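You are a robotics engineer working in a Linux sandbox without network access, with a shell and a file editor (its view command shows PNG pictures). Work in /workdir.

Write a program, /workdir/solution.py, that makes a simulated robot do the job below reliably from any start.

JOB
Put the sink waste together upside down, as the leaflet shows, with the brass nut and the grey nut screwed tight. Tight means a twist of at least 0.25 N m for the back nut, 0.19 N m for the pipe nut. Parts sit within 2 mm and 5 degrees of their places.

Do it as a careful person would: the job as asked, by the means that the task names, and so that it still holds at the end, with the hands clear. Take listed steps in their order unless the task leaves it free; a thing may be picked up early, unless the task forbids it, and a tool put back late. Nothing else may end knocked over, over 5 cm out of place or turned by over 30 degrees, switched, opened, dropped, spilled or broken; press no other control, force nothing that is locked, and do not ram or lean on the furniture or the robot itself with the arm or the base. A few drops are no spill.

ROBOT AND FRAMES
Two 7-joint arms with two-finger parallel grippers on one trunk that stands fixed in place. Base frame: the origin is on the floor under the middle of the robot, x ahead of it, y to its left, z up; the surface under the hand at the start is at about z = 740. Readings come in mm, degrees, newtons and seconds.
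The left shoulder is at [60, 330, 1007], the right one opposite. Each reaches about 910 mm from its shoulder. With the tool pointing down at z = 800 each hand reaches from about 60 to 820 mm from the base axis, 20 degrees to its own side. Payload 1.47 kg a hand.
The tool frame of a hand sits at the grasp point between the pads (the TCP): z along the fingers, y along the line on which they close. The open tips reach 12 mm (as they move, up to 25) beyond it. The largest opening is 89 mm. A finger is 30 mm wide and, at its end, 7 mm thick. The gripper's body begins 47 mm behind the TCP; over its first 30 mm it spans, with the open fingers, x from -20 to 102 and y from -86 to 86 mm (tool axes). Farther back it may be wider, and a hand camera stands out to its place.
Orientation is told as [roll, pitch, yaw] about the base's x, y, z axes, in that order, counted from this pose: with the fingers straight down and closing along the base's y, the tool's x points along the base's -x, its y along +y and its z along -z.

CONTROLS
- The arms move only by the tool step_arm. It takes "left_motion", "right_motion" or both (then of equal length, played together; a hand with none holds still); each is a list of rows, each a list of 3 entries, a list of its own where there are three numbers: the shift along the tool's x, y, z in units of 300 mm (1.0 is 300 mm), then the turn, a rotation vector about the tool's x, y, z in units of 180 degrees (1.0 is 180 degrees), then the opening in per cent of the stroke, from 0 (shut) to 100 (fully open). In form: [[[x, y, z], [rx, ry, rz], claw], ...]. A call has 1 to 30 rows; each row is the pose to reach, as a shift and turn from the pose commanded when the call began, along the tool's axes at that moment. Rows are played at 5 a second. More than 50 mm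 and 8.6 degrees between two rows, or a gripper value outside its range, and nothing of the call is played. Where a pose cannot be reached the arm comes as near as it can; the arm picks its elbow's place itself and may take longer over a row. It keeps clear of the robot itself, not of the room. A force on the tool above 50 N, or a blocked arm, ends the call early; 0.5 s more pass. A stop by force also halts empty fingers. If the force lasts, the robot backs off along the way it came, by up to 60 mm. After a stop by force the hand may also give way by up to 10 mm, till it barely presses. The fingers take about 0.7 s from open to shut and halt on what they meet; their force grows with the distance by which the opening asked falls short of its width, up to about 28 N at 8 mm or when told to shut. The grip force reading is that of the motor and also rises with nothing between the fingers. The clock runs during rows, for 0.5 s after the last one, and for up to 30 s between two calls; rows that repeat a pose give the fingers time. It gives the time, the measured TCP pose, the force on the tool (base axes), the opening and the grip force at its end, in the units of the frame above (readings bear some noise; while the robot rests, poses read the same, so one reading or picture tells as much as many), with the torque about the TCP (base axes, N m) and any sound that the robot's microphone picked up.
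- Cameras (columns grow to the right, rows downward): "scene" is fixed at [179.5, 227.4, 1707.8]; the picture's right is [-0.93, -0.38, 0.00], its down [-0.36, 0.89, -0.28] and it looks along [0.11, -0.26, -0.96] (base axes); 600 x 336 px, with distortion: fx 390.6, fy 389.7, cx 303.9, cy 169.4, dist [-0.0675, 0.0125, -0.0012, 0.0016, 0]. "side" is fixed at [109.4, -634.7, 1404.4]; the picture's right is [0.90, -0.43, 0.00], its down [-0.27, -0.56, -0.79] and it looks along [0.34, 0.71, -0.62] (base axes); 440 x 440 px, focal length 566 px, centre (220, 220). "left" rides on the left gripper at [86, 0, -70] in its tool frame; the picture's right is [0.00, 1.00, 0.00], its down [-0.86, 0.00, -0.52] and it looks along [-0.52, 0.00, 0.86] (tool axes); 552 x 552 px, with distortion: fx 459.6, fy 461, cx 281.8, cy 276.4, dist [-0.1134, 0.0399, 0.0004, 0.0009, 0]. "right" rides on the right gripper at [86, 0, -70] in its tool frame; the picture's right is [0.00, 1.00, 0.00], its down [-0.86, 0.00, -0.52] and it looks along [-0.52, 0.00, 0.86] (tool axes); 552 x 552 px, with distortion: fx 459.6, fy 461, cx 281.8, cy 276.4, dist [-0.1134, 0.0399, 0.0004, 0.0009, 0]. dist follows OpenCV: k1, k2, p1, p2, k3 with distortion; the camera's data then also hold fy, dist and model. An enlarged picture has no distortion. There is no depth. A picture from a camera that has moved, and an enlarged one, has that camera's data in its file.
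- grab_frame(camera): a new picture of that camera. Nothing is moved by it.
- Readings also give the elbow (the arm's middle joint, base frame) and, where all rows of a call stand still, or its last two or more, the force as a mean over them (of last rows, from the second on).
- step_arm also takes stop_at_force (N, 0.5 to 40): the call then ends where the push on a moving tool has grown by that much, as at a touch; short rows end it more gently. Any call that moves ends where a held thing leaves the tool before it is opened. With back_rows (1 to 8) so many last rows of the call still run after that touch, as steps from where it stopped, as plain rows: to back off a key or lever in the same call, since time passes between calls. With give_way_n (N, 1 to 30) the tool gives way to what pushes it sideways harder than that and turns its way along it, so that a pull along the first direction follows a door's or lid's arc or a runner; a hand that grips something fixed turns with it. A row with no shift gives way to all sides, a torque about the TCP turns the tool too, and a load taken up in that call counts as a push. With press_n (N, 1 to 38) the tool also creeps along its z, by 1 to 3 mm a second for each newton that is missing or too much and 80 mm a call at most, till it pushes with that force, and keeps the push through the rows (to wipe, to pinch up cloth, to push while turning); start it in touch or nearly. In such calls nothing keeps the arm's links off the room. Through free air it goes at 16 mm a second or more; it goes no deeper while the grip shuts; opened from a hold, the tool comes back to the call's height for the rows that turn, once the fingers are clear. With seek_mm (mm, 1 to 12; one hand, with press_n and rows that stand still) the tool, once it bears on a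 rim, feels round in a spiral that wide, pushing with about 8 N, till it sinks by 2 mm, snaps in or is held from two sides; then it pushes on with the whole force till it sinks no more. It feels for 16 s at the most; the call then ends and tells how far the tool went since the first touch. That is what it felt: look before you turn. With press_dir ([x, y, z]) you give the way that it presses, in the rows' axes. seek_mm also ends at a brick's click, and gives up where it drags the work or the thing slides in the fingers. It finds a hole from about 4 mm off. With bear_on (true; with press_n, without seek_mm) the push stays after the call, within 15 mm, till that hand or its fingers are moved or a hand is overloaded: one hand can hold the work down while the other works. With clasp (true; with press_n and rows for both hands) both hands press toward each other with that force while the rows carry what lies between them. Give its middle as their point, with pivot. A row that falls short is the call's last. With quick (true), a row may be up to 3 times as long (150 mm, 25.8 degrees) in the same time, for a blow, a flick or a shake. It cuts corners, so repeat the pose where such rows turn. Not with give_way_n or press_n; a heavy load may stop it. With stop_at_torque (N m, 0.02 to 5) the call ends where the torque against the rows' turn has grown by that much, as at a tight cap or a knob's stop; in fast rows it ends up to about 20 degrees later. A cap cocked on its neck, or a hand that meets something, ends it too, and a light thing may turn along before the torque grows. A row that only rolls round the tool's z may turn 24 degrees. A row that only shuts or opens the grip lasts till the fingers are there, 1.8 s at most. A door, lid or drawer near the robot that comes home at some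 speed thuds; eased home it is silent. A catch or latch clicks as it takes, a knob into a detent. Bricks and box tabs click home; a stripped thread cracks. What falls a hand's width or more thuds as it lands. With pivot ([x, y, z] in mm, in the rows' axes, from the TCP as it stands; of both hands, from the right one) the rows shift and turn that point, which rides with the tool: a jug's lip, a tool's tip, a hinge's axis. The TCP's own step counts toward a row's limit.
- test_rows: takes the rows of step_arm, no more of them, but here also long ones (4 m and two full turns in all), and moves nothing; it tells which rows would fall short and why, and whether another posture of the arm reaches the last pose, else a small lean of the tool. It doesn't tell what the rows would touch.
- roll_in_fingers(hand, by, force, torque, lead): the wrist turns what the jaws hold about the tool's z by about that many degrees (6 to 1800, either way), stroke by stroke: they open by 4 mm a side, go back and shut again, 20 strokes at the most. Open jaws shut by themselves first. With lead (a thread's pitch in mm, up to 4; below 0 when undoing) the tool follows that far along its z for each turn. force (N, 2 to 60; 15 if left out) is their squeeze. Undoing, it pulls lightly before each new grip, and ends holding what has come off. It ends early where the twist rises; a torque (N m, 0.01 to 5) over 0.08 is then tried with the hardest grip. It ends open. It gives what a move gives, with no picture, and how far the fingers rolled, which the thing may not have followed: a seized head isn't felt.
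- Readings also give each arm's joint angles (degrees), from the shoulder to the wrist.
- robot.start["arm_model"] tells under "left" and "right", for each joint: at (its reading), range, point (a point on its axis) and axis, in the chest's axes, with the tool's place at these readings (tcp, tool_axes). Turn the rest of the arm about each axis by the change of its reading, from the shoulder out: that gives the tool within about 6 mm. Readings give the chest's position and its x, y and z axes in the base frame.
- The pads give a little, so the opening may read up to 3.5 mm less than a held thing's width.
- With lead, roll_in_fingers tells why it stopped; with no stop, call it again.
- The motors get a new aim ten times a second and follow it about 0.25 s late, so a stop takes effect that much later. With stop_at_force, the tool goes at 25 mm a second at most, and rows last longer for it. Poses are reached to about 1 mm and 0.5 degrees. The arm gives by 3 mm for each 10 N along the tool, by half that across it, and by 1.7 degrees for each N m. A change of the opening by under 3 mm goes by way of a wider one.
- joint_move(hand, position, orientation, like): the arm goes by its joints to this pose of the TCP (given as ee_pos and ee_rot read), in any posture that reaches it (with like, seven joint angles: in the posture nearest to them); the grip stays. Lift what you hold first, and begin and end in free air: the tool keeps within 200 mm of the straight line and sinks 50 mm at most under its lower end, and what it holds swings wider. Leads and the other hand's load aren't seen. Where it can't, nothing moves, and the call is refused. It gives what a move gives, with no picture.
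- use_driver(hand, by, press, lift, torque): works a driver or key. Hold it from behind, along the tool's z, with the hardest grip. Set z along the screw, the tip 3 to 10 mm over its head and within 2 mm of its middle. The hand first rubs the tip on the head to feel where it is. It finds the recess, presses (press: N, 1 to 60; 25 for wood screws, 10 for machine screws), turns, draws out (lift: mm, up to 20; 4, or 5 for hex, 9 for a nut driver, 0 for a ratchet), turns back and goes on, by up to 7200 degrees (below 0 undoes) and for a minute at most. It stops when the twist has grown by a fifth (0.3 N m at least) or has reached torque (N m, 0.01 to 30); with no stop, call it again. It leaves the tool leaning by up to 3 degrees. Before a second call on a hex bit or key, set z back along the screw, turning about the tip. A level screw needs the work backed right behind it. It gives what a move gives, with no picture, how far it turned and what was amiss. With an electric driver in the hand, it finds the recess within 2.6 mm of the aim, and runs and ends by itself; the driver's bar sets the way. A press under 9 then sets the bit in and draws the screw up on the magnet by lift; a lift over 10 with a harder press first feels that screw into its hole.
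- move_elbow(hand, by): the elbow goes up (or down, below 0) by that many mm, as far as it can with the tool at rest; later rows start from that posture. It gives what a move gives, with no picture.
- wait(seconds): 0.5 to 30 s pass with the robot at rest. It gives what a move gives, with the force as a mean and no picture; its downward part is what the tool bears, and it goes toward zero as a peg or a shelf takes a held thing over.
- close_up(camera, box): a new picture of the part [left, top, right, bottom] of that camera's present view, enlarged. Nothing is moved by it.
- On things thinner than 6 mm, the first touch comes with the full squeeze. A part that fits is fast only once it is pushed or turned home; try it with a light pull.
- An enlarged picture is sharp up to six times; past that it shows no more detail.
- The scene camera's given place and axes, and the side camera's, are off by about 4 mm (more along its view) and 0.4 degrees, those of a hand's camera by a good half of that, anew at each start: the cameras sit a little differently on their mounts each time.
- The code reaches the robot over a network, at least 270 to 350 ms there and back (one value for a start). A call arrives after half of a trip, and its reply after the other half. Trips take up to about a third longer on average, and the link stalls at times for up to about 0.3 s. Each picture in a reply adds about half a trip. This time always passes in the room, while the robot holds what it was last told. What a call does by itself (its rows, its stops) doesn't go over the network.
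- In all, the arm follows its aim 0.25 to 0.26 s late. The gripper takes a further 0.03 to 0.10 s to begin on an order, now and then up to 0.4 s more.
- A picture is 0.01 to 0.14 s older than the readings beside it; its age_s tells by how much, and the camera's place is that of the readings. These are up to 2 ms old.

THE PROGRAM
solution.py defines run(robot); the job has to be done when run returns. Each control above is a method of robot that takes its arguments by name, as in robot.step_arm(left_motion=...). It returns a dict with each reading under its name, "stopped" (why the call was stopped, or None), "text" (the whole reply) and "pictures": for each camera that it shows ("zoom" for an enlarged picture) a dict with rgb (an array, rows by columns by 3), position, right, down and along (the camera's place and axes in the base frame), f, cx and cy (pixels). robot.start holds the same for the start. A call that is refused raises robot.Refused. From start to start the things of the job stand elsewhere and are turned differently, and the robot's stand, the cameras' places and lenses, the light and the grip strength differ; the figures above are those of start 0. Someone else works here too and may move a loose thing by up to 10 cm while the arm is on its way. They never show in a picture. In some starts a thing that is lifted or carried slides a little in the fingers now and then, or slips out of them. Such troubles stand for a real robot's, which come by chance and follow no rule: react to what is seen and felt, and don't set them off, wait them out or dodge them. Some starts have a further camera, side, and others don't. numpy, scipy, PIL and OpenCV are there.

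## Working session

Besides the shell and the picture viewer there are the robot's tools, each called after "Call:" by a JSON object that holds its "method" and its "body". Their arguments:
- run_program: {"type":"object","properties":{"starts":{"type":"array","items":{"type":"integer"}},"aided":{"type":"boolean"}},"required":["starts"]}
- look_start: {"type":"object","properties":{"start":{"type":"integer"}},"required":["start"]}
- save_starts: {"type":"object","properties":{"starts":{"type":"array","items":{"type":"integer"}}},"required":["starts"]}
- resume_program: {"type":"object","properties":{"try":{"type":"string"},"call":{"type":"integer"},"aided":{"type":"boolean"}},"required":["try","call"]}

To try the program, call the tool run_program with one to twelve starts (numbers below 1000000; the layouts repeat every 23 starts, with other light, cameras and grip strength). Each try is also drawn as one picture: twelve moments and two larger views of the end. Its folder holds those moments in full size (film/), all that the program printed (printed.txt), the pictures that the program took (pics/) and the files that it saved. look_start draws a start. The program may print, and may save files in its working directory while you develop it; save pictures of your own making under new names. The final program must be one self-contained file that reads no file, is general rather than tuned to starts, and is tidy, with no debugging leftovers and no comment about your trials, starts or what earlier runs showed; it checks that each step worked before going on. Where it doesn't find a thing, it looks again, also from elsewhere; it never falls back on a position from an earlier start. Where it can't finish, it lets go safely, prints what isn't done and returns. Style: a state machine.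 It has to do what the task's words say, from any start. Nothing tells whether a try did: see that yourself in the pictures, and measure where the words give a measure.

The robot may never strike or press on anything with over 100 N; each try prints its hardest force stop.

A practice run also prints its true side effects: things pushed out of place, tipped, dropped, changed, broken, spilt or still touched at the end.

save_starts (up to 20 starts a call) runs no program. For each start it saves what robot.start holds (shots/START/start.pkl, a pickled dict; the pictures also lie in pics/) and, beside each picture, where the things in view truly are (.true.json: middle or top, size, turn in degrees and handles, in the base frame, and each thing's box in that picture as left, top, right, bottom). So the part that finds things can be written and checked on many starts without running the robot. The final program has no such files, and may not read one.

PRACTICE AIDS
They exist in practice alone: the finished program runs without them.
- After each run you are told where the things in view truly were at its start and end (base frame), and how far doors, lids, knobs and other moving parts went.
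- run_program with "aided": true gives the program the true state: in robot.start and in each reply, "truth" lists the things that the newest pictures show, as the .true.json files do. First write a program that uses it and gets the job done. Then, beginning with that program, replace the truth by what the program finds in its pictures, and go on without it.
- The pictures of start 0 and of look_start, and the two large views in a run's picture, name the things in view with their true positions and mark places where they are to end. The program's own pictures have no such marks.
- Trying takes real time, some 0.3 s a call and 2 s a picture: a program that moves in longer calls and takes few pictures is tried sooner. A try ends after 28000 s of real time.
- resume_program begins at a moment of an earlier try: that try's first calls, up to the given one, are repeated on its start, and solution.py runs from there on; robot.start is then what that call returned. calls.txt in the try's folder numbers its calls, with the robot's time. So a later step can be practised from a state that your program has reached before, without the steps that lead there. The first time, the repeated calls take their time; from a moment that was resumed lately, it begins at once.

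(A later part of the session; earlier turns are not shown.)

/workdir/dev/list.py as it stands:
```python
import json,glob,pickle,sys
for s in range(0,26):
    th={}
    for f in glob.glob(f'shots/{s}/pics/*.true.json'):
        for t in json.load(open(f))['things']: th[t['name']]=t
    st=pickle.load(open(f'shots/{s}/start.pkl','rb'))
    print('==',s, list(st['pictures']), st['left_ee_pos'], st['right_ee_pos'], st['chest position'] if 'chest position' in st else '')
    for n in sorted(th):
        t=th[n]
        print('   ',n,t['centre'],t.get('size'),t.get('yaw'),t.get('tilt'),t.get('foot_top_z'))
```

```bash
cd /workdir; python3 dev/list.py | tail -n +217 | grep -v -E 'towel|cloth|fibre|rubber|parts board'; cat > dev/mont.py <<'E'
import sys,pickle,numpy as np,cv2
from PIL import Image
cam=sys.argv[1]; starts=list(map(int,sys.argv[3:])); cols=int(sys.argv[2])
ims=[]
for s in starts:
    st=pickle.load(open(f'shots/{s}/start.pkl','rb'))
    if cam not in st['pictures']: continue
    im=st['pictures'][cam]['rgb'].copy()
    cv2.putText(im,str(s),(5,20),0,0.7,(255,255,0),2)
    ims.append(im)
h=max(i.shape[0] for i in ims); w=max(i.shape[1] for i in ims)
rows=(len(ims)+cols-1)//cols
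M=np.zeros((rows*h,cols*w,3),np.uint8)
for k,i in enumerate(ims): M[k//cols*h:k//cols*h+i.shape[0],k%cols*w:k%cols*w+i.shape[1]]=i
Image.fromarray(M).save('view/m.png')
E
python3 dev/mont.py scene 3 0 1 2 3 4 5 6 7 8 9 10 11
```

```text
== 15 ['scene', 'right', 'left', 'side'] [412.7, 209.5, 1025.8] [443.3, -132.4, 1003.8] [0.1, 0.0, 1007.1]
    back nut [264.0, 53.0, 753.0] [68.0, 68.0, 15.0] -174.0 10 [739.0, 767.0]
    collar seal [230.0, 217.0, 747.0] [41.0, 41.0, 15.0] -97.0 0 [740.0, 755.0]
    cone seal [268.0, -73.0, 752.0] [42.0, 42.0, 14.0] 1.0 15 [740.0, 764.0]
    leaflet [636.0, -30.0, 873.0] [420.0, 193.0, 265.0] -90.0 0 [740.0, 1005.0]
    linen tray [480.0, -390.0, 763.0] [216.0, 496.0, 46.0] -90.0 0 [740.0, 786.0]
    pipe nut [237.0, -232.0, 753.0] [54.0, 54.0, 26.0] -8.0 0 [740.0, 766.0]
    sink waste [380.0, -10.0, 771.0] [74.0, 74.0, 46.0] -90.0 0 [748.0, 794.0]
    tail pipe [478.0, -79.0, 795.0] [41.0, 41.0, 95.0] 74.0 0 [748.0, 843.0]
    trap nut [459.0, -166.0, 758.0] [54.0, 54.0, 20.0] -169.0 0 [748.0, 768.0]
== 16 ['scene', 'right', 'left', 'side'] [416.6, 201.4, 1092.5] [426.7, -179.2, 1071.4] [-0.0, -0.0, 1007.2]
    back nut [475.0, 87.0, 755.0] [68.0, 68.0, 15.0] -90.0 0 [748.0, 763.0]
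    collar seal [543.0, -109.0, 752.0] [41.0, 41.0, 15.0] -134.0 17 [736.0, 767.0]
    cone seal [295.0, -45.0, 747.0] [42.0, 42.0, 14.0] 9.0 0 [740.0, 754.0]
    leaflet [726.0, -37.0, 873.0] [420.0, 193.0, 265.0] -97.0 0 [740.0, 1005.0]
    linen tray [530.0, -390.0, 763.0] [216.0, 496.0, 46.0] -90.0 0 [740.0, 786.0]
    pipe nut [337.0, -123.0, 761.0] [54.0, 54.0, 26.0] 28.0 0 [748.0, 774.0]
    sink waste [430.0, -10.0, 771.0] [74.0, 74.0, 46.0] -90.0 0 [748.0, 794.0]
    tail pipe [338.0, -220.0, 795.0] [41.0, 41.0, 95.0] 149.0 0 [748.0, 843.0]
    trap nut [509.0, -204.0, 758.0] [54.0, 54.0, 20.0] 83.0 0 [748.0, 768.0]
== 17 ['scene', 'right', 'left', 'side'] [410.0, 342.2, 1052.1] [552.3, -45.6, 1035.8] [0.0, 0.1, 1007.1]
    back nut [425.0, 187.0, 755.0] [68.0, 68.0, 15.0] -90.0 0 [748.0, 763.0]
    collar seal [462.0, 91.0, 755.0] [41.0, 41.0, 15.0] -134.0 0 [748.0, 763.0]
    cone seal [401.0, -126.0, 755.0] [42.0, 42.0, 14.0] 136.0 0 [748.0, 762.0]
    leaflet [635.0, 70.0, 873.0] [420.0, 193.0, 265.0] -86.0 0 [740.0, 1005.0]
    linen tray [480.0, -290.0, 763.0] [216.0, 496.0, 46.0] -90.0 0 [740.0, 786.0]
    pipe nut [242.0, 104.0, 753.0] [54.0, 54.0, 26.0] 80.0 0 [740.0, 766.0]
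    sink waste [380.0, 90.0, 771.0] [74.0, 74.0, 46.0] -90.0 0 [748.0, 794.0]
    tail pipe [259.0, -82.0, 787.0] [41.0, 41.0, 95.0] 167.0 0 [740.0, 835.0]
    trap nut [359.0, 2.0, 758.0] [54.0, 54.0, 20.0] 26.0 0 [748.0, 768.0]
== 18 ['scene', 'right', 'left', 'side'] [403.6, 226.6, 1035.6] [424.1, -185.5, 1065.3] [-0.1, 0.1, 1007.0]
    back nut [575.0, 37.0, 755.0] [68.0, 68.0, 15.0] -90.0 0 [748.0, 763.0]
    collar seal [396.0, 38.0, 747.0] [41.0, 41.0, 15.0] 103.0 0 [740.0, 755.0]
    cone seal [419.0, -157.0, 752.0] [42.0, 42.0, 14.0] -165.0 15 [739.0, 766.0]
    pipe nut [514.0, -239.0, 761.0] [54.0, 54.0, 26.0] 107.0 0 [748.0, 774.0]
    sink waste [530.0, -60.0, 771.0] [74.0, 74.0, 46.0] -90.0 0 [748.0, 794.0]
    tail pipe [614.0, -220.0, 795.0] [41.0, 41.0, 95.0] 0.0 0 [748.0, 843.0]
    trap nut [626.0, -86.0, 758.0] [54.0, 54.0, 20.0] -144.0 0 [748.0, 768.0]
== 19 ['scene', 'right', 'left', 'side'] [393.9, 412.9, 1074.3] [462.5, -15.5, 1098.8] [0.1, -0.2, 1007.0]
    back nut [491.0, 182.0, 755.0] [68.0, 68.0, 15.0] 178.0 0 [748.0, 763.0]
    collar seal [358.0, 114.0, 755.0] [41.0, 41.0, 15.0] -89.0 0 [748.0, 763.0]
    cone seal [289.0, -106.0, 747.0] [42.0, 42.0, 14.0] 120.0 0 [740.0, 754.0]
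    leaflet [713.0, 56.0, 873.0] [420.0, 193.0, 265.0] -95.0 0 [740.0, 1005.0]
    linen tray [530.0, -290.0, 763.0] [216.0, 496.0, 46.0] -90.0 0 [740.0, 786.0]
    pipe nut [324.0, 21.0, 760.0] [54.0, 54.0, 26.0] 55.0 17 [737.0, 783.0]
    sink waste [430.0, 90.0, 771.0] [74.0, 74.0, 46.0] -90.0 0 [748.0, 794.0]
    tail pipe [527.0, -95.0, 795.0] [41.0, 41.0, 95.0] -4.0 0 [748.0, 843.0]
    trap nut [394.0, 182.0, 758.0] [54.0, 54.0, 20.0] -173.0 0 [748.0, 768.0]
== 20 ['scene', 'right', 'left', 'side'] [356.0, 163.4, 1096.5] [430.4, -170.8, 1049.6] [-0.2, 0.0, 1007.1]
    back nut [575.0, 37.0, 755.0] [68.0, 68.0, 15.0] -90.0 0 [748.0, 763.0]
    collar seal [447.0, -120.0, 755.0] [41.0, 41.0, 15.0] -140.0 0 [748.0, 763.0]
    cone seal [388.0, -186.0, 747.0] [42.0, 42.0, 14.0] 176.0 0 [740.0, 754.0]
    linen tray [630.0, -440.0, 763.0] [216.0, 496.0, 46.0] -90.0 0 [740.0, 786.0]
    pipe nut [433.0, -30.0, 761.0] [54.0, 54.0, 26.0] -153.0 0 [748.0, 774.0]
    sink waste [530.0, -60.0, 771.0] [74.0, 74.0, 46.0] -90.0 0 [748.0, 794.0]
    tail pipe [607.0, -228.0, 795.0] [41.0, 41.0, 95.0] -126.0 0 [748.0, 843.0]
    trap nut [638.0, -41.0, 756.0] [54.0, 54.0, 20.0] -5.0 15 [739.0, 773.0]
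== 21 ['scene', 'right', 'left', 'side'] [430.7, 169.5, 1075.8] [408.8, -216.8, 1032.5] [0.1, 0.1, 1007.0]
    back nut [578.0, -20.0, 755.0] [68.0, 68.0, 15.0] 94.0 0 [748.0, 763.0]
    collar seal [567.0, 55.0, 755.0] [41.0, 41.0, 15.0] 10.0 0 [748.0, 763.0]
    cone seal [366.0, 63.0, 752.0] [42.0, 42.0, 14.0] -60.0 14 [738.0, 765.0]
    divider [490.0, -550.0, 774.0] [198.0, 8.0, 56.0] 0.0 0 [746.0, 802.0]
    leaflet [755.0, -36.0, 873.0] [420.0, 193.0, 265.0] -86.0 0 [740.0, 1005.0]
    linen tray [580.0, -390.0, 763.0] [216.0, 496.0, 46.0] -90.0 0 [740.0, 786.0]
    pipe nut [388.0, -188.0, 761.0] [54.0, 54.0, 26.0] 42.0 0 [748.0, 774.0]
    sink waste [480.0, -10.0, 771.0] [74.0, 74.0, 46.0] -90.0 0 [748.0, 794.0]
    tail pipe [493.0, -123.0, 795.0] [41.0, 41.0, 95.0] -153.0 0 [748.0, 843.0]
    trap nut [537.0, -213.0, 758.0] [54.0, 54.0, 20.0] 94.0 0 [748.0, 768.0]
== 22 ['scene', 'right', 'left', 'side'] [392.7, 245.0, 1082.5] [443.2, -133.1, 1001.8] [-0.2, 0.0, 1007.0]
    back nut [320.0, 107.0, 754.0] [68.0, 68.0, 15.0] 168.0 11 [739.0, 769.0]
    collar seal [546.0, 116.0, 748.0] [41.0, 41.0, 15.0] 95.0 2 [740.0, 756.0]
    cone seal [529.0, 11.0, 755.0] [42.0, 42.0, 14.0] 77.0 0 [748.0, 762.0]
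    divider [440.0, -500.0, 774.0] [198.0, 8.0, 56.0] 0.0 0 [746.0, 802.0]
    leaflet [704.0, 31.0, 873.0] [420.0, 193.0, 265.0] -97.0 0 [740.0, 1005.0]
    linen tray [530.0, -340.0, 763.0] [216.0, 496.0, 46.0] -90.0 0 [740.0, 786.0]
    pipe nut [346.0, -137.0, 761.0] [54.0, 54.0, 26.0] -30.0 0 [748.0, 774.0]
    sink waste [430.0, 40.0, 771.0] [74.0, 74.0, 46.0] -90.0 0 [748.0, 794.0]
    tail pipe [278.0, 18.0, 758.0] [41.0, 41.0, 95.0] 95.0 93 [727.0, 788.0]
    trap nut [454.0, -175.0, 758.0] [54.0, 54.0, 20.0] -107.0 0 [748.0, 768.0]
== 23 ['scene', 'right', 'left', 'side'] [410.6, 213.5, 1041.3] [437.8, -150.2, 1062.8] [0.1, 0.0, 1007.1]
    back nut [425.0, 87.0, 755.0] [68.0, 68.0, 15.0] -90.0 0 [748.0, 763.0]
    collar seal [236.0, 165.0, 747.0] [41.0, 41.0, 15.0] 45.0 0 [740.0, 755.0]
    cone seal [321.0, 93.0, 755.0] [42.0, 42.0, 14.0] 125.0 0 [748.0, 762.0]
    leaflet [667.0, -12.0, 873.0] [420.0, 193.0, 265.0] -91.0 0 [740.0, 1005.0]
    linen tray [480.0, -390.0, 763.0] [216.0, 496.0, 46.0] -90.0 0 [740.0, 786.0]
    pipe nut [479.0, -26.0, 761.0] [54.0, 54.0, 26.0] 149.0 0 [748.0, 774.0]
    sink waste [380.0, -10.0, 771.0] [74.0, 74.0, 46.0] -90.0 0 [748.0, 794.0]
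    tail pipe [373.0, -180.0, 795.0] [41.0, 41.0, 95.0] 45.0 0 [748.0, 843.0]
    trap nut [247.0, -183.0, 750.0] [54.0, 54.0, 20.0] -47.0 0 [740.0, 760.0]
== 24 ['scene', 'right', 'left', 'side'] [414.4, 205.7, 1032.3] [371.1, -125.0, 1074.2] [0.1, -0.2, 1006.9]
    back nut [575.0, 37.0, 755.0] [68.0, 68.0, 15.0] -90.0 0 [748.0, 763.0]
    collar seal [399.0, 141.0, 747.0] [41.0, 41.0, 15.0] -53.0 0 [740.0, 755.0]
    cone seal [418.0, -124.0, 752.0] [42.0, 42.0, 14.0] -74.0 15 [739.0, 766.0]
    pipe nut [398.0, -22.0, 753.0] [54.0, 54.0, 26.0] -171.0 0 [740.0, 766.0]
    sink waste [530.0, -60.0, 771.0] [74.0, 74.0, 46.0] -90.0 0 [748.0, 794.0]
    tail pipe [389.0, -280.0, 787.0] [41.0, 41.0, 95.0] -146.0 0 [740.0, 835.0]
    trap nut [549.0, -162.0, 758.0] [54.0, 54.0, 20.0] -23.0 0 [748.0, 768.0]
== 25 ['scene', 'right', 'left', 'side'] [459.6, 212.4, 1029.6] [417.1, -200.8, 1040.9] [0.1, 0.0, 1007.0]
    back nut [425.0, 87.0, 755.0] [68.0, 68.0, 15.0] -90.0 0 [748.0, 763.0]
    collar seal [271.0, -95.0, 752.0] [41.0, 41.0, 15.0] -78.0 21 [737.0, 768.0]
    cone seal [238.0, -210.0, 747.0] [42.0, 42.0, 14.0] -89.0 0 [740.0, 754.0]
    divider [390.0, -550.0, 774.0] [198.0, 8.0, 56.0] 0.0 0 [746.0, 802.0]
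    leaflet [680.0, -9.0, 873.0] [420.0, 193.0, 265.0] -80.0 0 [740.0, 1005.0]
    linen tray [480.0, -390.0, 763.0] [216.0, 496.0, 46.0] -90.0 0 [740.0, 786.0]
    pipe nut [273.0, 31.0, 759.0] [54.0, 54.0, 26.0] 21.0 15 [738.0, 781.0]
    sink waste [380.0, -10.0, 771.0] [74.0, 74.0, 46.0] -90.0 0 [748.0, 794.0]
    tail pipe [529.0, -9.0, 758.0] [41.0, 41.0, 95.0] -109.0 93 [731.0, 786.0]
    trap nut [359.0, -148.0, 758.0] [54.0, 54.0, 20.0] 119.0 0 [748.0, 768.0]
```

View /workdir/view/m.png

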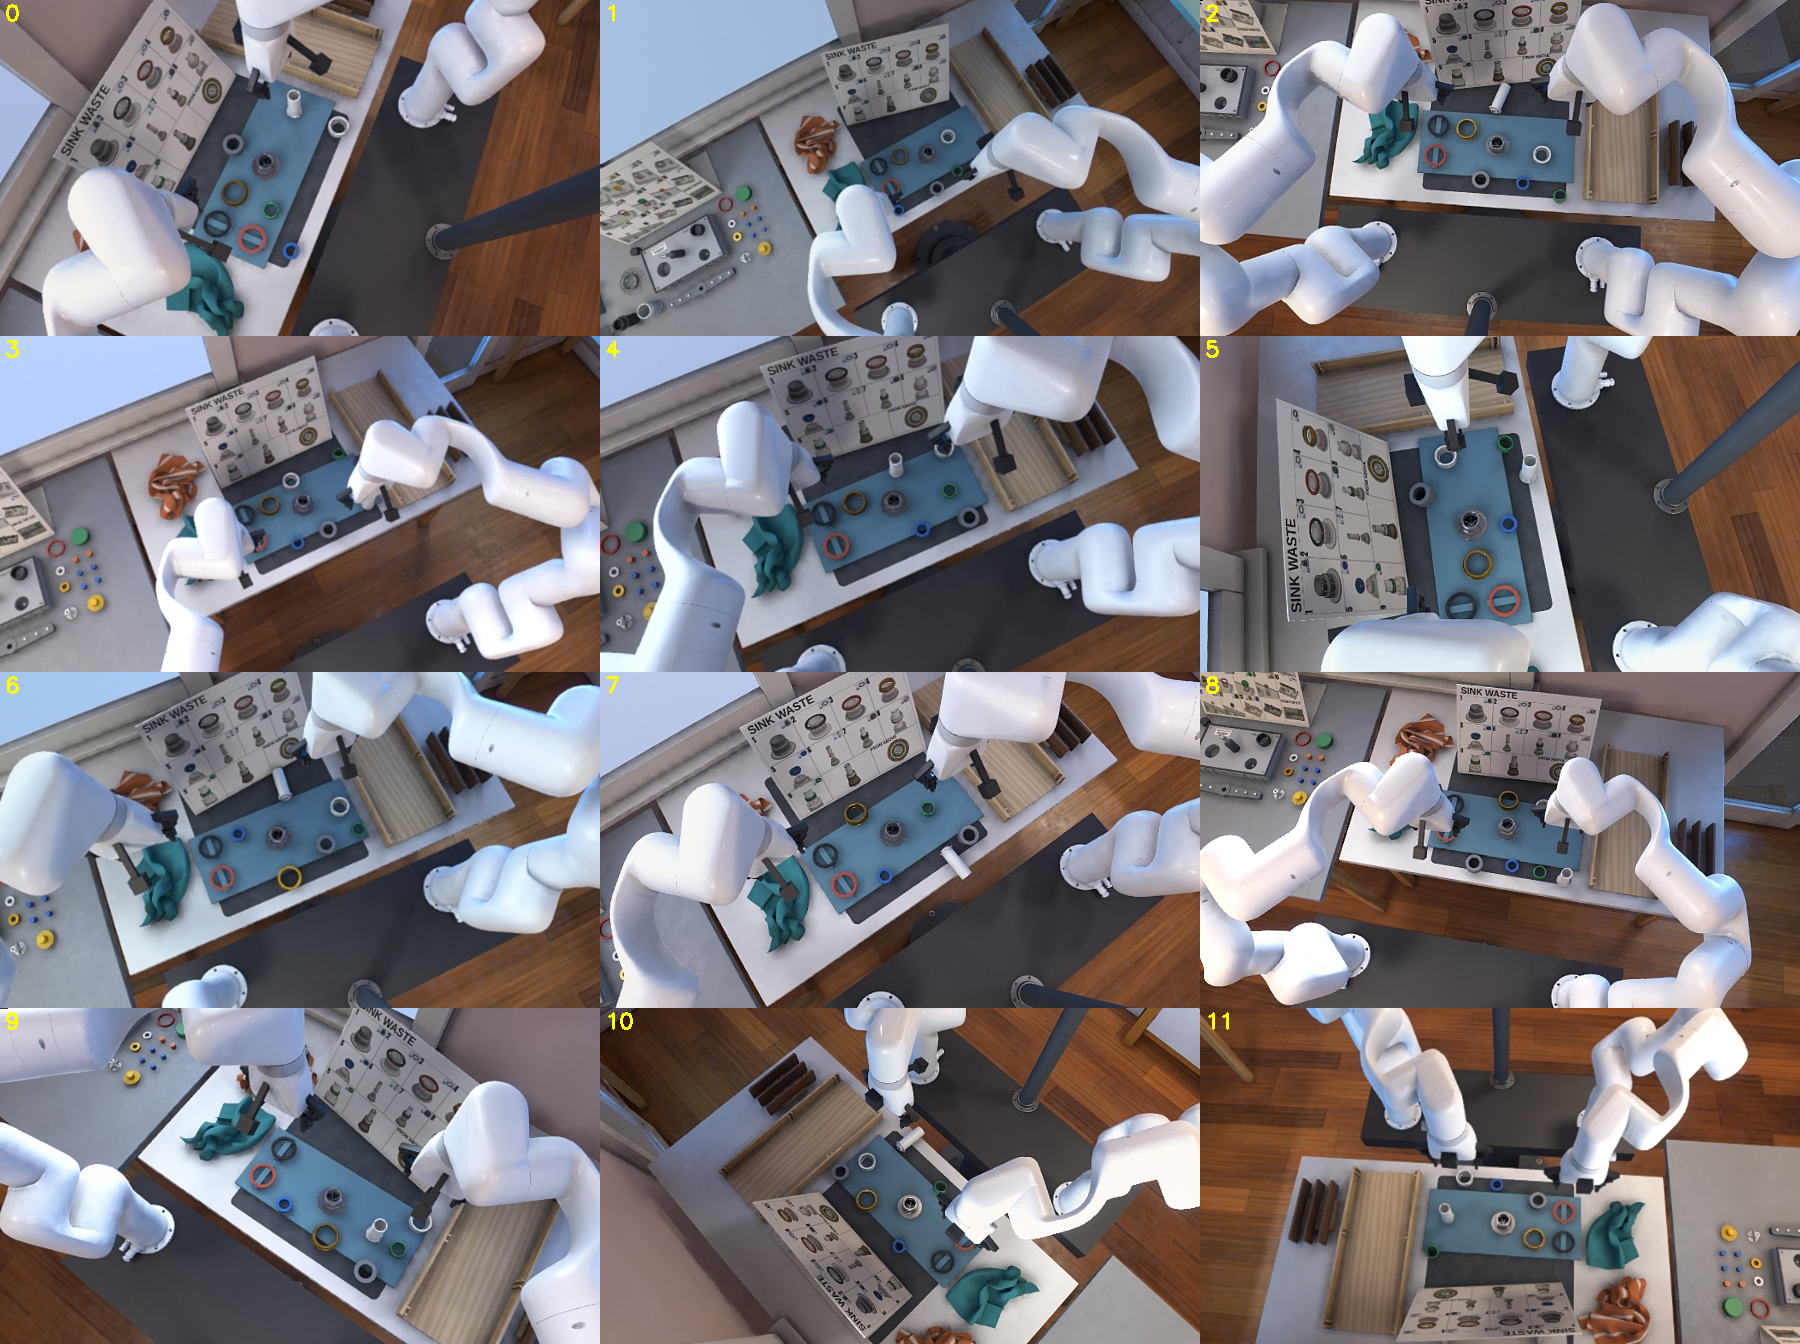

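```bash
cd /workdir; cat > dev/explib.py <<'E'
import numpy as np, cv2, pickle
from scipy.spatial.transform import Rotation as Rot
from PIL import Image
R0=np.diag([-1.,1.,-1.])
def rpy2R(r): return Rot.from_euler('xyz',r,degrees=True).as_matrix()@R0
def R2rpy(R): return Rot.from_matrix(R@R0).as_euler('xyz',degrees=True)
class Arm:
    def __init__(s,rb,hand,world):
        s.rb=rb;s.h=hand;s.w=world;s.claw=100
    @property
    def p(s): return np.array(s.w['r'][s.h+'_ee_pos'],float)
    @property
    def R(s): return rpy2R(s.w['r'][s.h+'_ee_rot'])
    def go(s,p=None,R=None,claw=None,step=45,astep=8,hold=0,**kw):
        p0,Ra=s.p,s.R
        p=p0 if p is None else np.array(p,float); R=Ra if R is None else R
        if claw is not None: s.claw=claw
        d=Ra.T@(p-p0); rv=Rot.from_matrix(Ra.T@R).as_rotvec(degrees=True)
        n=int(max(1,np.ceil(np.linalg.norm(d)/step),np.ceil(np.linalg.norm(rv)/astep)))
        if n+hold>30:
            s.go(p0+(p-p0)/2,Ra@Rot.from_rotvec(rv/2,degrees=True).as_matrix(),claw,step,astep,**kw)
            return s.go(p,R,claw,step,astep,hold,**kw)
        rows=[[list(d*k/n/300),list(rv*k/n/180),s.claw] for k in range(1,n+1)]
        rows+= [rows[-1]]*hold
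        return s.call('step_arm',**{s.h+'_motion':rows},**kw)
    def call(s,name,**kw):
        r=getattr(s.rb,name)(**kw); s.w['r']=r
        h=s.h
        print(name,{k:v for k,v in kw.items() if 'motion' not in k},'t',r['t'],r[h+'_ee_pos'],r[h+'_ee_rot'],'F',r[h+'_contact_force'],'T',r[h+'_wrist_torque'],'gap',r[h+'_finger_gap'],r[h+'_grasp_force'],'stopped',r['stopped'],list(r.get('pictures',{})))
        return r
def save(pic,name):
    Image.fromarray(pic['rgb']).save(name+'.png')
    pickle.dump(pic,open(name+'.pkl','wb'))
def proj(pic,P):
    P=np.atleast_2d(P)-pic['position']
    x=P@pic['right'];y=P@pic['down'];z=P@pic['along']
    x=x/z;y=y/z
    if 'dist' in pic:
        k1,k2,p1,p2,k3=pic['dist'];r2=x*x+y*y;f=1+k1*r2+k2*r2*r2+k3*r2**3
        x,y=x*f+2*p1*x*y+p2*(r2+2*x*x),y*f+p1*(r2+2*y*y)+2*p2*x*y
    return np.c_[pic['f']*x+pic['cx'],pic.get('fy',pic['f'])*y+pic['cy']]
E
cat > dev/e1.py <<'E'
def run(robot):
    w={'r':robot.start}
    Rr=Arm(robot,'right',w);L=Arm(robot,'left',w)
    r=L.go([400,330,1056])
    print(r['text'])
    r=Rr.go([440,-12,1010],rpy2R([0,-22,0]))
    r=robot.grab_frame(camera='right'); print(r['text']); print(r.keys())
    pic=r['pictures']['right'];save(pic,'leaf')
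    k=0
    for (x0,y0) in [(20,100),(180,100),(340,100),(20,230),(180,230),(340,230),(20,340),(180,340),(340,340)]:
        r=robot.close_up(camera='right',box=[x0,y0,x0+190,y0+190]); save(r['pictures']['zoom'],f'leafz{k}');k+=1
    print(r['text']); print({a:(b if a!='rgb' else b.shape) for a,b in r['pictures']['zoom'].items()})
E
cat dev/explib.py dev/e1.py > solution.py
```

```text
(no output)
```

Call:
{"method": "run_program", "body": {"starts": [0], "aided": true}}

```text
start 0: the program ran to its end; ended at 10 s after 12 calls; force stops 0; side effects: none; picture: runs/003_start0/film.png
truly, at the start (base frame, mm): rubber washer middle [430.0, 175.0, 758.0], turned -90.0 degrees; fibre washer middle [335.0, 175.0, 758.0], turned -90.0 degrees; collar seal middle [236.0, 165.0, 747.0], turned 45.0 degrees; tail pipe middle [373.0, -180.0, 795.0], turned 45.0 degrees; trap nut middle [247.0, -183.0, 750.0], turned -47.0 degrees; cone seal middle [321.0, 93.0, 755.0], turned 125.0 degrees; back nut middle [425.0, 87.0, 755.0], turned -90.0 degrees; pipe nut middle [479.0, -26.0, 761.0], turned 149.0 degrees; teal cloth middle [383.0, 334.0, 758.0]; sink waste middle [380.0, -10.0, 771.0], turned -90.0 degrees; parts board middle [380.0, -10.0, 748.0], turned -90.0 degrees; leaflet middle [667.0, -12.0, 873.0], turned -91.0 degrees; orange towel middle [624.0, 346.0, 760.0]; linen tray middle [480.0, -390.0, 763.0], turned -90.0 degrees
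truly, at the end (base frame, mm): rubber washer middle [430.0, 175.0, 758.0], turned -90.0 degrees; fibre washer middle [335.0, 175.0, 758.0], turned -90.0 degrees; collar seal middle [236.0, 165.0, 747.0], turned 45.0 degrees; tail pipe middle [373.0, -180.0, 795.0], turned 45.0 degrees; trap nut middle [247.0, -183.0, 750.0], turned -47.0 degrees; cone seal middle [321.0, 93.0, 755.0], turned 125.0 degrees; back nut middle [425.0, 87.0, 755.0], turned -90.0 degrees; pipe nut middle [479.0, -26.0, 761.0], turned 149.0 degrees; sink waste middle [380.0, -10.0, 771.0], turned -90.0 degrees; parts board middle [380.0, -10.0, 748.0], turned -90.0 degrees; leaflet middle [667.0, -12.0, 873.0], turned -91.0 degrees; teal cloth middle [383.0, 334.0, 758.0]; orange towel middle [624.0, 346.0, 760.0]
step_arm {} t 1.4 [400.4, 329.5, 1056.5] [-0.1, -0.1, 0.0] F [-0.3, -0.7, -0.2] T [0.08, 0.02, -0.03] gap 88.5 0.0 stopped None []
t: 1.4
left_ee_pos: [400.4, 329.5, 1056.5]
left_ee_rot: [-0.1, -0.1, 0.0]
left_contact_force: [-0.3, -0.7, -0.2]
left_wrist_torque: [0.08, 0.02, -0.03]
left_finger_gap: 88.5
left_grasp_force: 0.0
left_joint angles: [73.7, -51.0, -48.0, 125.2, -35.3, 93.4, -143.7]
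left_elbow: [42.8, 535.4, 1218.8]
right_ee_pos: [377.6, -104.0, 1069.7]
right_ee_rot: [0.0, 0.0, 0.0]
right_contact_force: [0.6, 0.3, 0.7]
right_wrist_torque: [0.02, 0.02, -0.01]
right_finger_gap: 88.5
right_grasp_force: 0.1
right_joint angles: [47.4, -17.6, -10.1, 117.7, -3.1, 79.6, -141.7]
right_elbow: [40.6, -364.7, 1302.4]
left joints allow a turn about the tool's z of: [70.0, -360.0]
chest position: [0.0, -0.1, 1007.0]
chest axes: [[1.0, 0.0, 0.0], [0.0, 1.0, 0.0001], [0.0, -0.0001, 1.0]]
step_arm {} t 2.8 [440.1, -11.5, 1011.5] [-0.1, -21.8, 0.0] F [0.3, 0.3, 0.8] T [-0.01, 0.01, 0.01] gap 88.5 0.0 stopped None []
taken
dict_keys(['stopped', 'text', 'taken', 'truth', 'pictures'])
2.70 times; it has an f, cx and cy of its own
{'position': array([ 334. ,  -12. , 1044.1]), 'right': array([-1.5e-03,  1.0e+00,  4.0e-04]), 'down': array([5.995e-01, 6.000e-04, 8.004e-01]), 'along': array([ 0.8004,  0.0015, -0.5995]), 'f': 1241.7, 'cx': -157.9, 'cy': -171.8, 'age_s': 0.04, 'rgb': (552, 552, 3)}
```

```bash
cd /workdir; ls -R runs/003_start0; cat runs/003_start0/calls.txt
```

```text
runs/003_start0:
calls.txt
film
film.png
leaf.pkl
leaf.png
leafz0.pkl
leafz0.png
leafz1.pkl
leafz1.png
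leafz2.pkl
leafz2.png
leafz3.pkl
leafz3.png
leafz4.pkl
leafz4.png
leafz5.pkl
leafz5.png
leafz6.pkl
leafz6.png
leafz7.pkl
leafz7.png
leafz8.pkl
leafz8.png
pics
printed.txt
solution.py

runs/003_start0/film:
00_0s.png
01_0s.png
02_0s.png
03_6s.png
04_6s.png
05_6s.png
06_6s.png
07_6s.png
08_6s.png
09_10s.png
10_10s.png
11_10s.png

runs/003_start0/pics:
000_left.json
000_left.png
000_right.json
000_right.png
000_scene.json
000_scene.png
000_side.json
000_side.png
003_right.json
003_right.png
004_zoom.json
004_zoom.png
005_zoom.json
005_zoom.png
006_zoom.json
006_zoom.png
008_zoom.json
008_zoom.png
009_zoom.json
009_zoom.png
010_zoom.json
010_zoom.png
011_zoom.json
011_zoom.png
012_zoom.json
012_zoom.png
013_zoom.json
013_zoom.png
1 1.4 s step_arm
2 2.8 s step_arm
3 3.1 s grab_frame
4 3.9 s close_up
5 4.6 s close_up
6 5.3 s close_up
7 6.1 s close_up
8 6.8 s close_up
9 7.5 s close_up
10 8.2 s close_up
11 9.0 s close_up
12 9.7 s close_up
```

View /workdir/runs/003_start0/film.png

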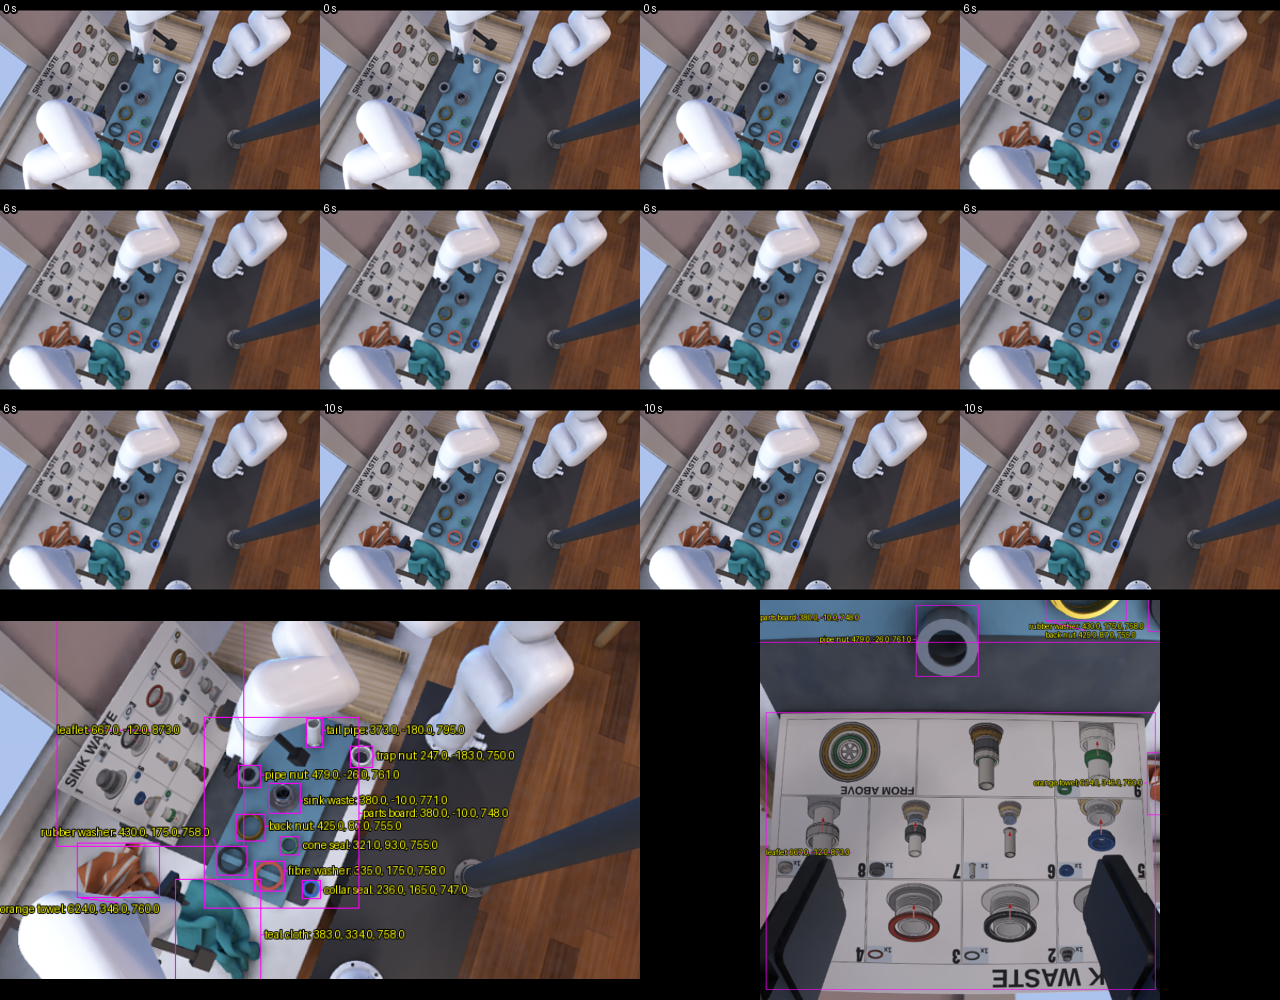

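```bash
cd /workdir; cat > dev/e1.py <<'E'
def zoom_at(robot,cam,pic,P,half):
    u,v=proj(pic,P)[0]
    z=(np.array(P)-pic['position'])@pic['along']
    h=half*pic['f']/z
    b=[int(max(0,u-h)),int(max(0,v-h)),int(min(551,u+h)),int(min(551,v+h))]
    return robot.close_up(camera=cam,box=b)['pictures']['zoom']
def run(robot):
    w={'r':robot.start}
    Rr=Arm(robot,'right',w);L=Arm(robot,'left',w)
    r=L.go([400,430,1056])
    k=0
    for y in (-115,90):
        r=Rr.go([490,y,1040],rpy2R([0,-28,0]))
        pic=robot.grab_frame(camera='right')['pictures']['right'];save(pic,f'leaf{y}')
        for s in (45,130,215):
            for dy in (-50,50):
                P=[580+s*0.52,y+dy,742+s*0.85]
                save(zoom_at(robot,'right',pic,P,62),f'leafz{k}');k+=1
E
cat dev/explib.py dev/e1.py > solution.py
```

```text
(no output)
```

Call:
{"method": "run_program", "body": {"starts": [0]}}

```text
start 0: the program ran to its end; ended at 16 s after 17 calls; force stops 0; side effects: none; picture: runs/004_start0/film.png
truly, at the start (base frame, mm): rubber washer middle [430.0, 175.0, 758.0], turned -90.0 degrees; fibre washer middle [335.0, 175.0, 758.0], turned -90.0 degrees; collar seal middle [236.0, 165.0, 747.0], turned 45.0 degrees; tail pipe middle [373.0, -180.0, 795.0], turned 45.0 degrees; trap nut middle [247.0, -183.0, 750.0], turned -47.0 degrees; cone seal middle [321.0, 93.0, 755.0], turned 125.0 degrees; back nut middle [425.0, 87.0, 755.0], turned -90.0 degrees; pipe nut middle [479.0, -26.0, 761.0], turned 149.0 degrees; teal cloth middle [383.0, 334.0, 758.0]; sink waste middle [380.0, -10.0, 771.0], turned -90.0 degrees; parts board middle [380.0, -10.0, 748.0], turned -90.0 degrees; leaflet middle [667.0, -12.0, 873.0], turned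 -91.0 degrees; orange towel middle [624.0, 346.0, 760.0]; linen tray middle [480.0, -390.0, 763.0], turned -90.0 degrees
truly, at the end (base frame, mm): rubber washer middle [430.0, 175.0, 758.0], turned -90.0 degrees; fibre washer middle [335.0, 175.0, 758.0], turned -90.0 degrees; collar seal middle [236.0, 165.0, 747.0], turned 45.0 degrees; tail pipe middle [373.0, -180.0, 795.0], turned 45.0 degrees; trap nut middle [247.0, -183.0, 750.0], turned -47.0 degrees; cone seal middle [321.0, 93.0, 755.0], turned 125.0 degrees; back nut middle [425.0, 87.0, 755.0], turned -90.0 degrees; pipe nut middle [479.0, -26.0, 761.0], turned 149.0 degrees; leaflet middle [667.0, -12.0, 873.0], turned -91.0 degrees; sink waste middle [380.0, -10.0, 771.0], turned -90.0 degrees; teal cloth middle [383.0, 334.0, 758.0]; parts board middle [380.0, -10.0, 748.0], turned -90.0 degrees; orange towel middle [624.0, 346.0, 760.0]
step_arm {} t 1.7 [400.1, 430.0, 1056.2] [-0.2, -0.1, 0.0] F [0.8, 0.0, -0.5] T [0.05, 0.03, -0.03] gap 88.5 0.0 stopped None []
step_arm {} t 3.4 [489.8, -113.9, 1040.5] [-0.1, -27.6, 0.0] F [-0.8, -0.3, -0.5] T [0.02, 0.04, -0.01] gap 88.5 0.0 stopped None []
step_arm {} t 10.7 [490.2, 88.9, 1041.3] [0.0, -28.2, -0.2] F [0.0, -0.2, 1.4] T [0.0, 0.02, -0.01] gap 88.5 0.1 stopped None []
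```

```bash
cd /workdir; python3 - <<'E'
from PIL import Image
d='runs/004_start0/'
M=Image.new('RGB',(552*4,552*3))
for k in range(12):
    im=Image.open(d+f'leafz{k}.png').rotate(180)
    side=k//6; row=2-(k%6)//2; col=3-(side*2+k%2)
    M.paste(im,(col*552,row*552))
M.save('view/m.png')
E
```

```text
(no output)
```

View /workdir/view/m.png

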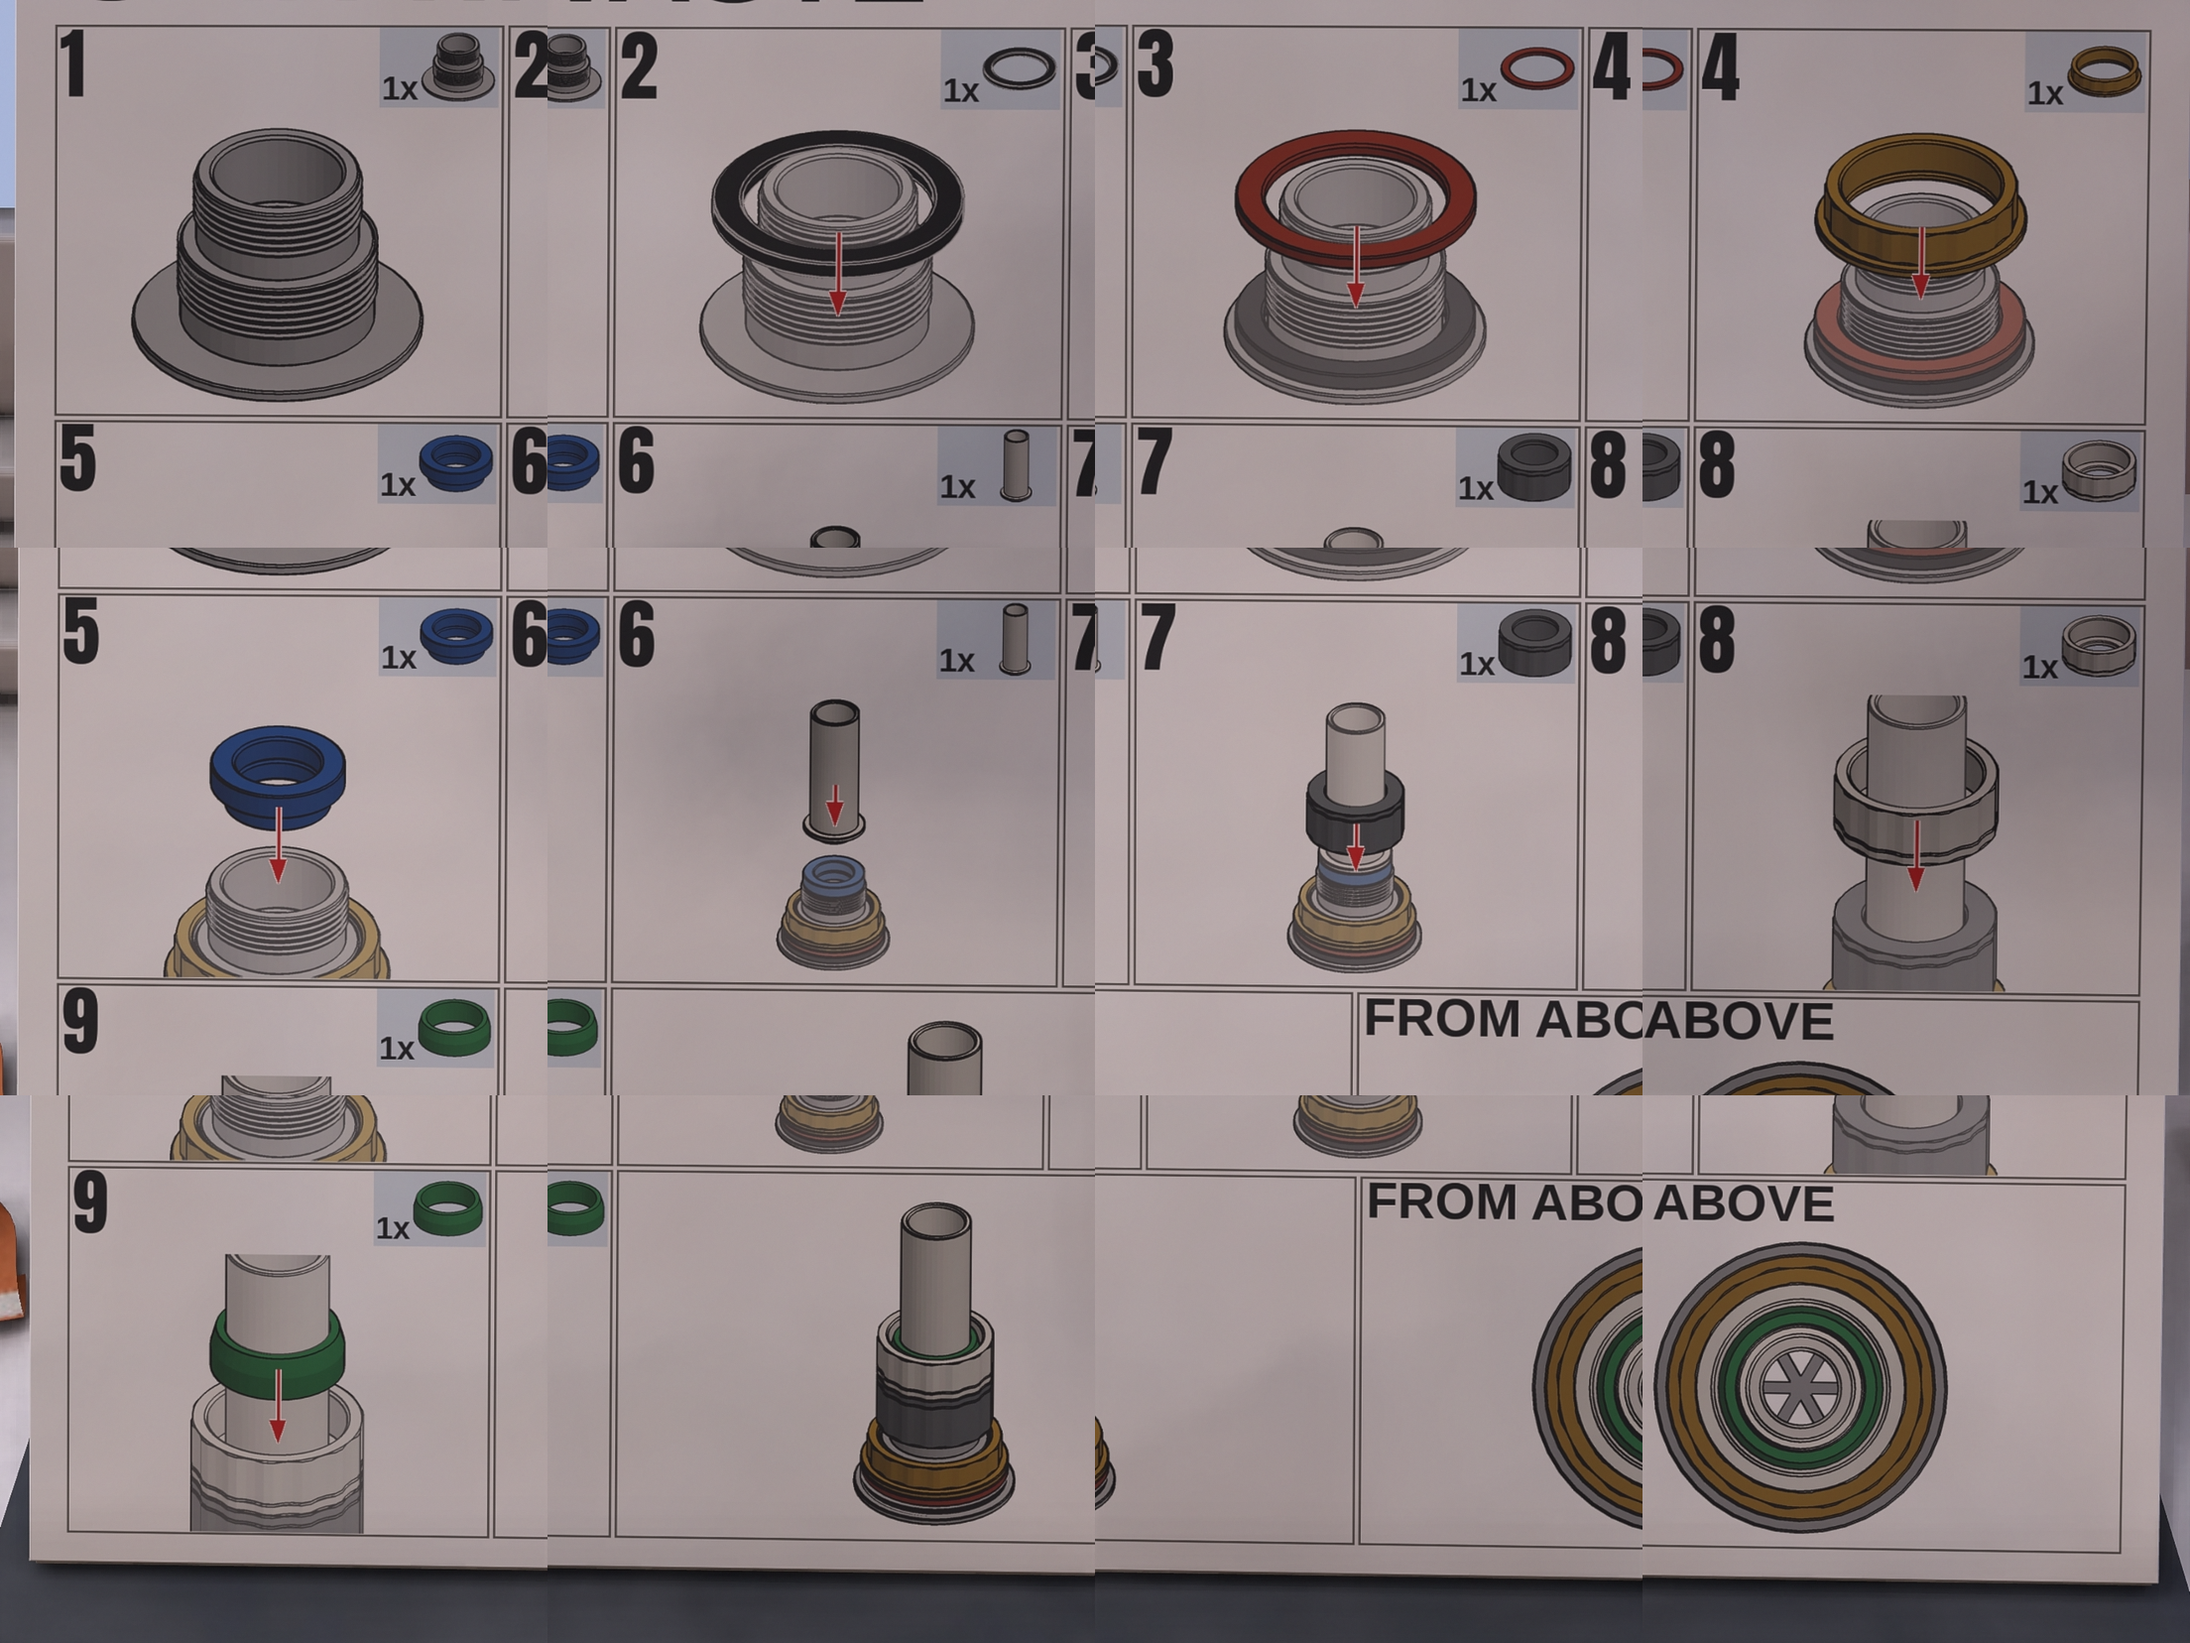

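```bash
cd /workdir; cat >> dev/explib.py <<'E'
CAM=np.array([86.,0,-70]); CAL=np.array([-0.518,0,0.855])
def zoom_at(robot,cam,pic,P,half):
    u,v=proj(pic,P)[0]
    z=(np.array(P)-pic['position'])@pic['along']
    h=half*pic['f']/z
    b=[int(max(0,u-h)),int(max(0,v-h)),int(min(551,u+h)),int(min(551,v+h))]
    return robot.close_up(camera=cam,box=b)['pictures']['zoom']
def aim(P,rpy,dist):
    R=rpy2R(rpy)
    return np.array(P)-R@(CAM+CAL*dist),R
E
cat > dev/e1.py <<'E'
def run(robot):
    w={'r':robot.start}
    T={t['name']:np.array(t['centre']) for t in robot.start['truth']}
    Rr=Arm(robot,'right',w);L=Arm(robot,'left',w)
    r=L.go([400,480,1056])
    for n in ['sink waste','pipe nut','tail pipe','trap nut','cone seal','back nut','rubber washer','fibre washer','collar seal']:
        for k,(rpy,d) in enumerate([([0,31,0],230),([0,-15,0],260)]):
            if k==0 and T[n][0]>400: rpy=[0,15,0]
            if k==1 and T[n][0]<300: rpy=[0,0,0]
            p,R=aim(T[n],rpy,d)
            Rr.go(p,R)
            pic=robot.grab_frame(camera='right')['pictures']['right']
            save(zoom_at(robot,'right',pic,T[n],55 if n=='tail pipe' else 45),n.replace(' ','_')+str(k))
E
cat dev/explib.py dev/e1.py > solution.py
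```

```text
(no output)
```

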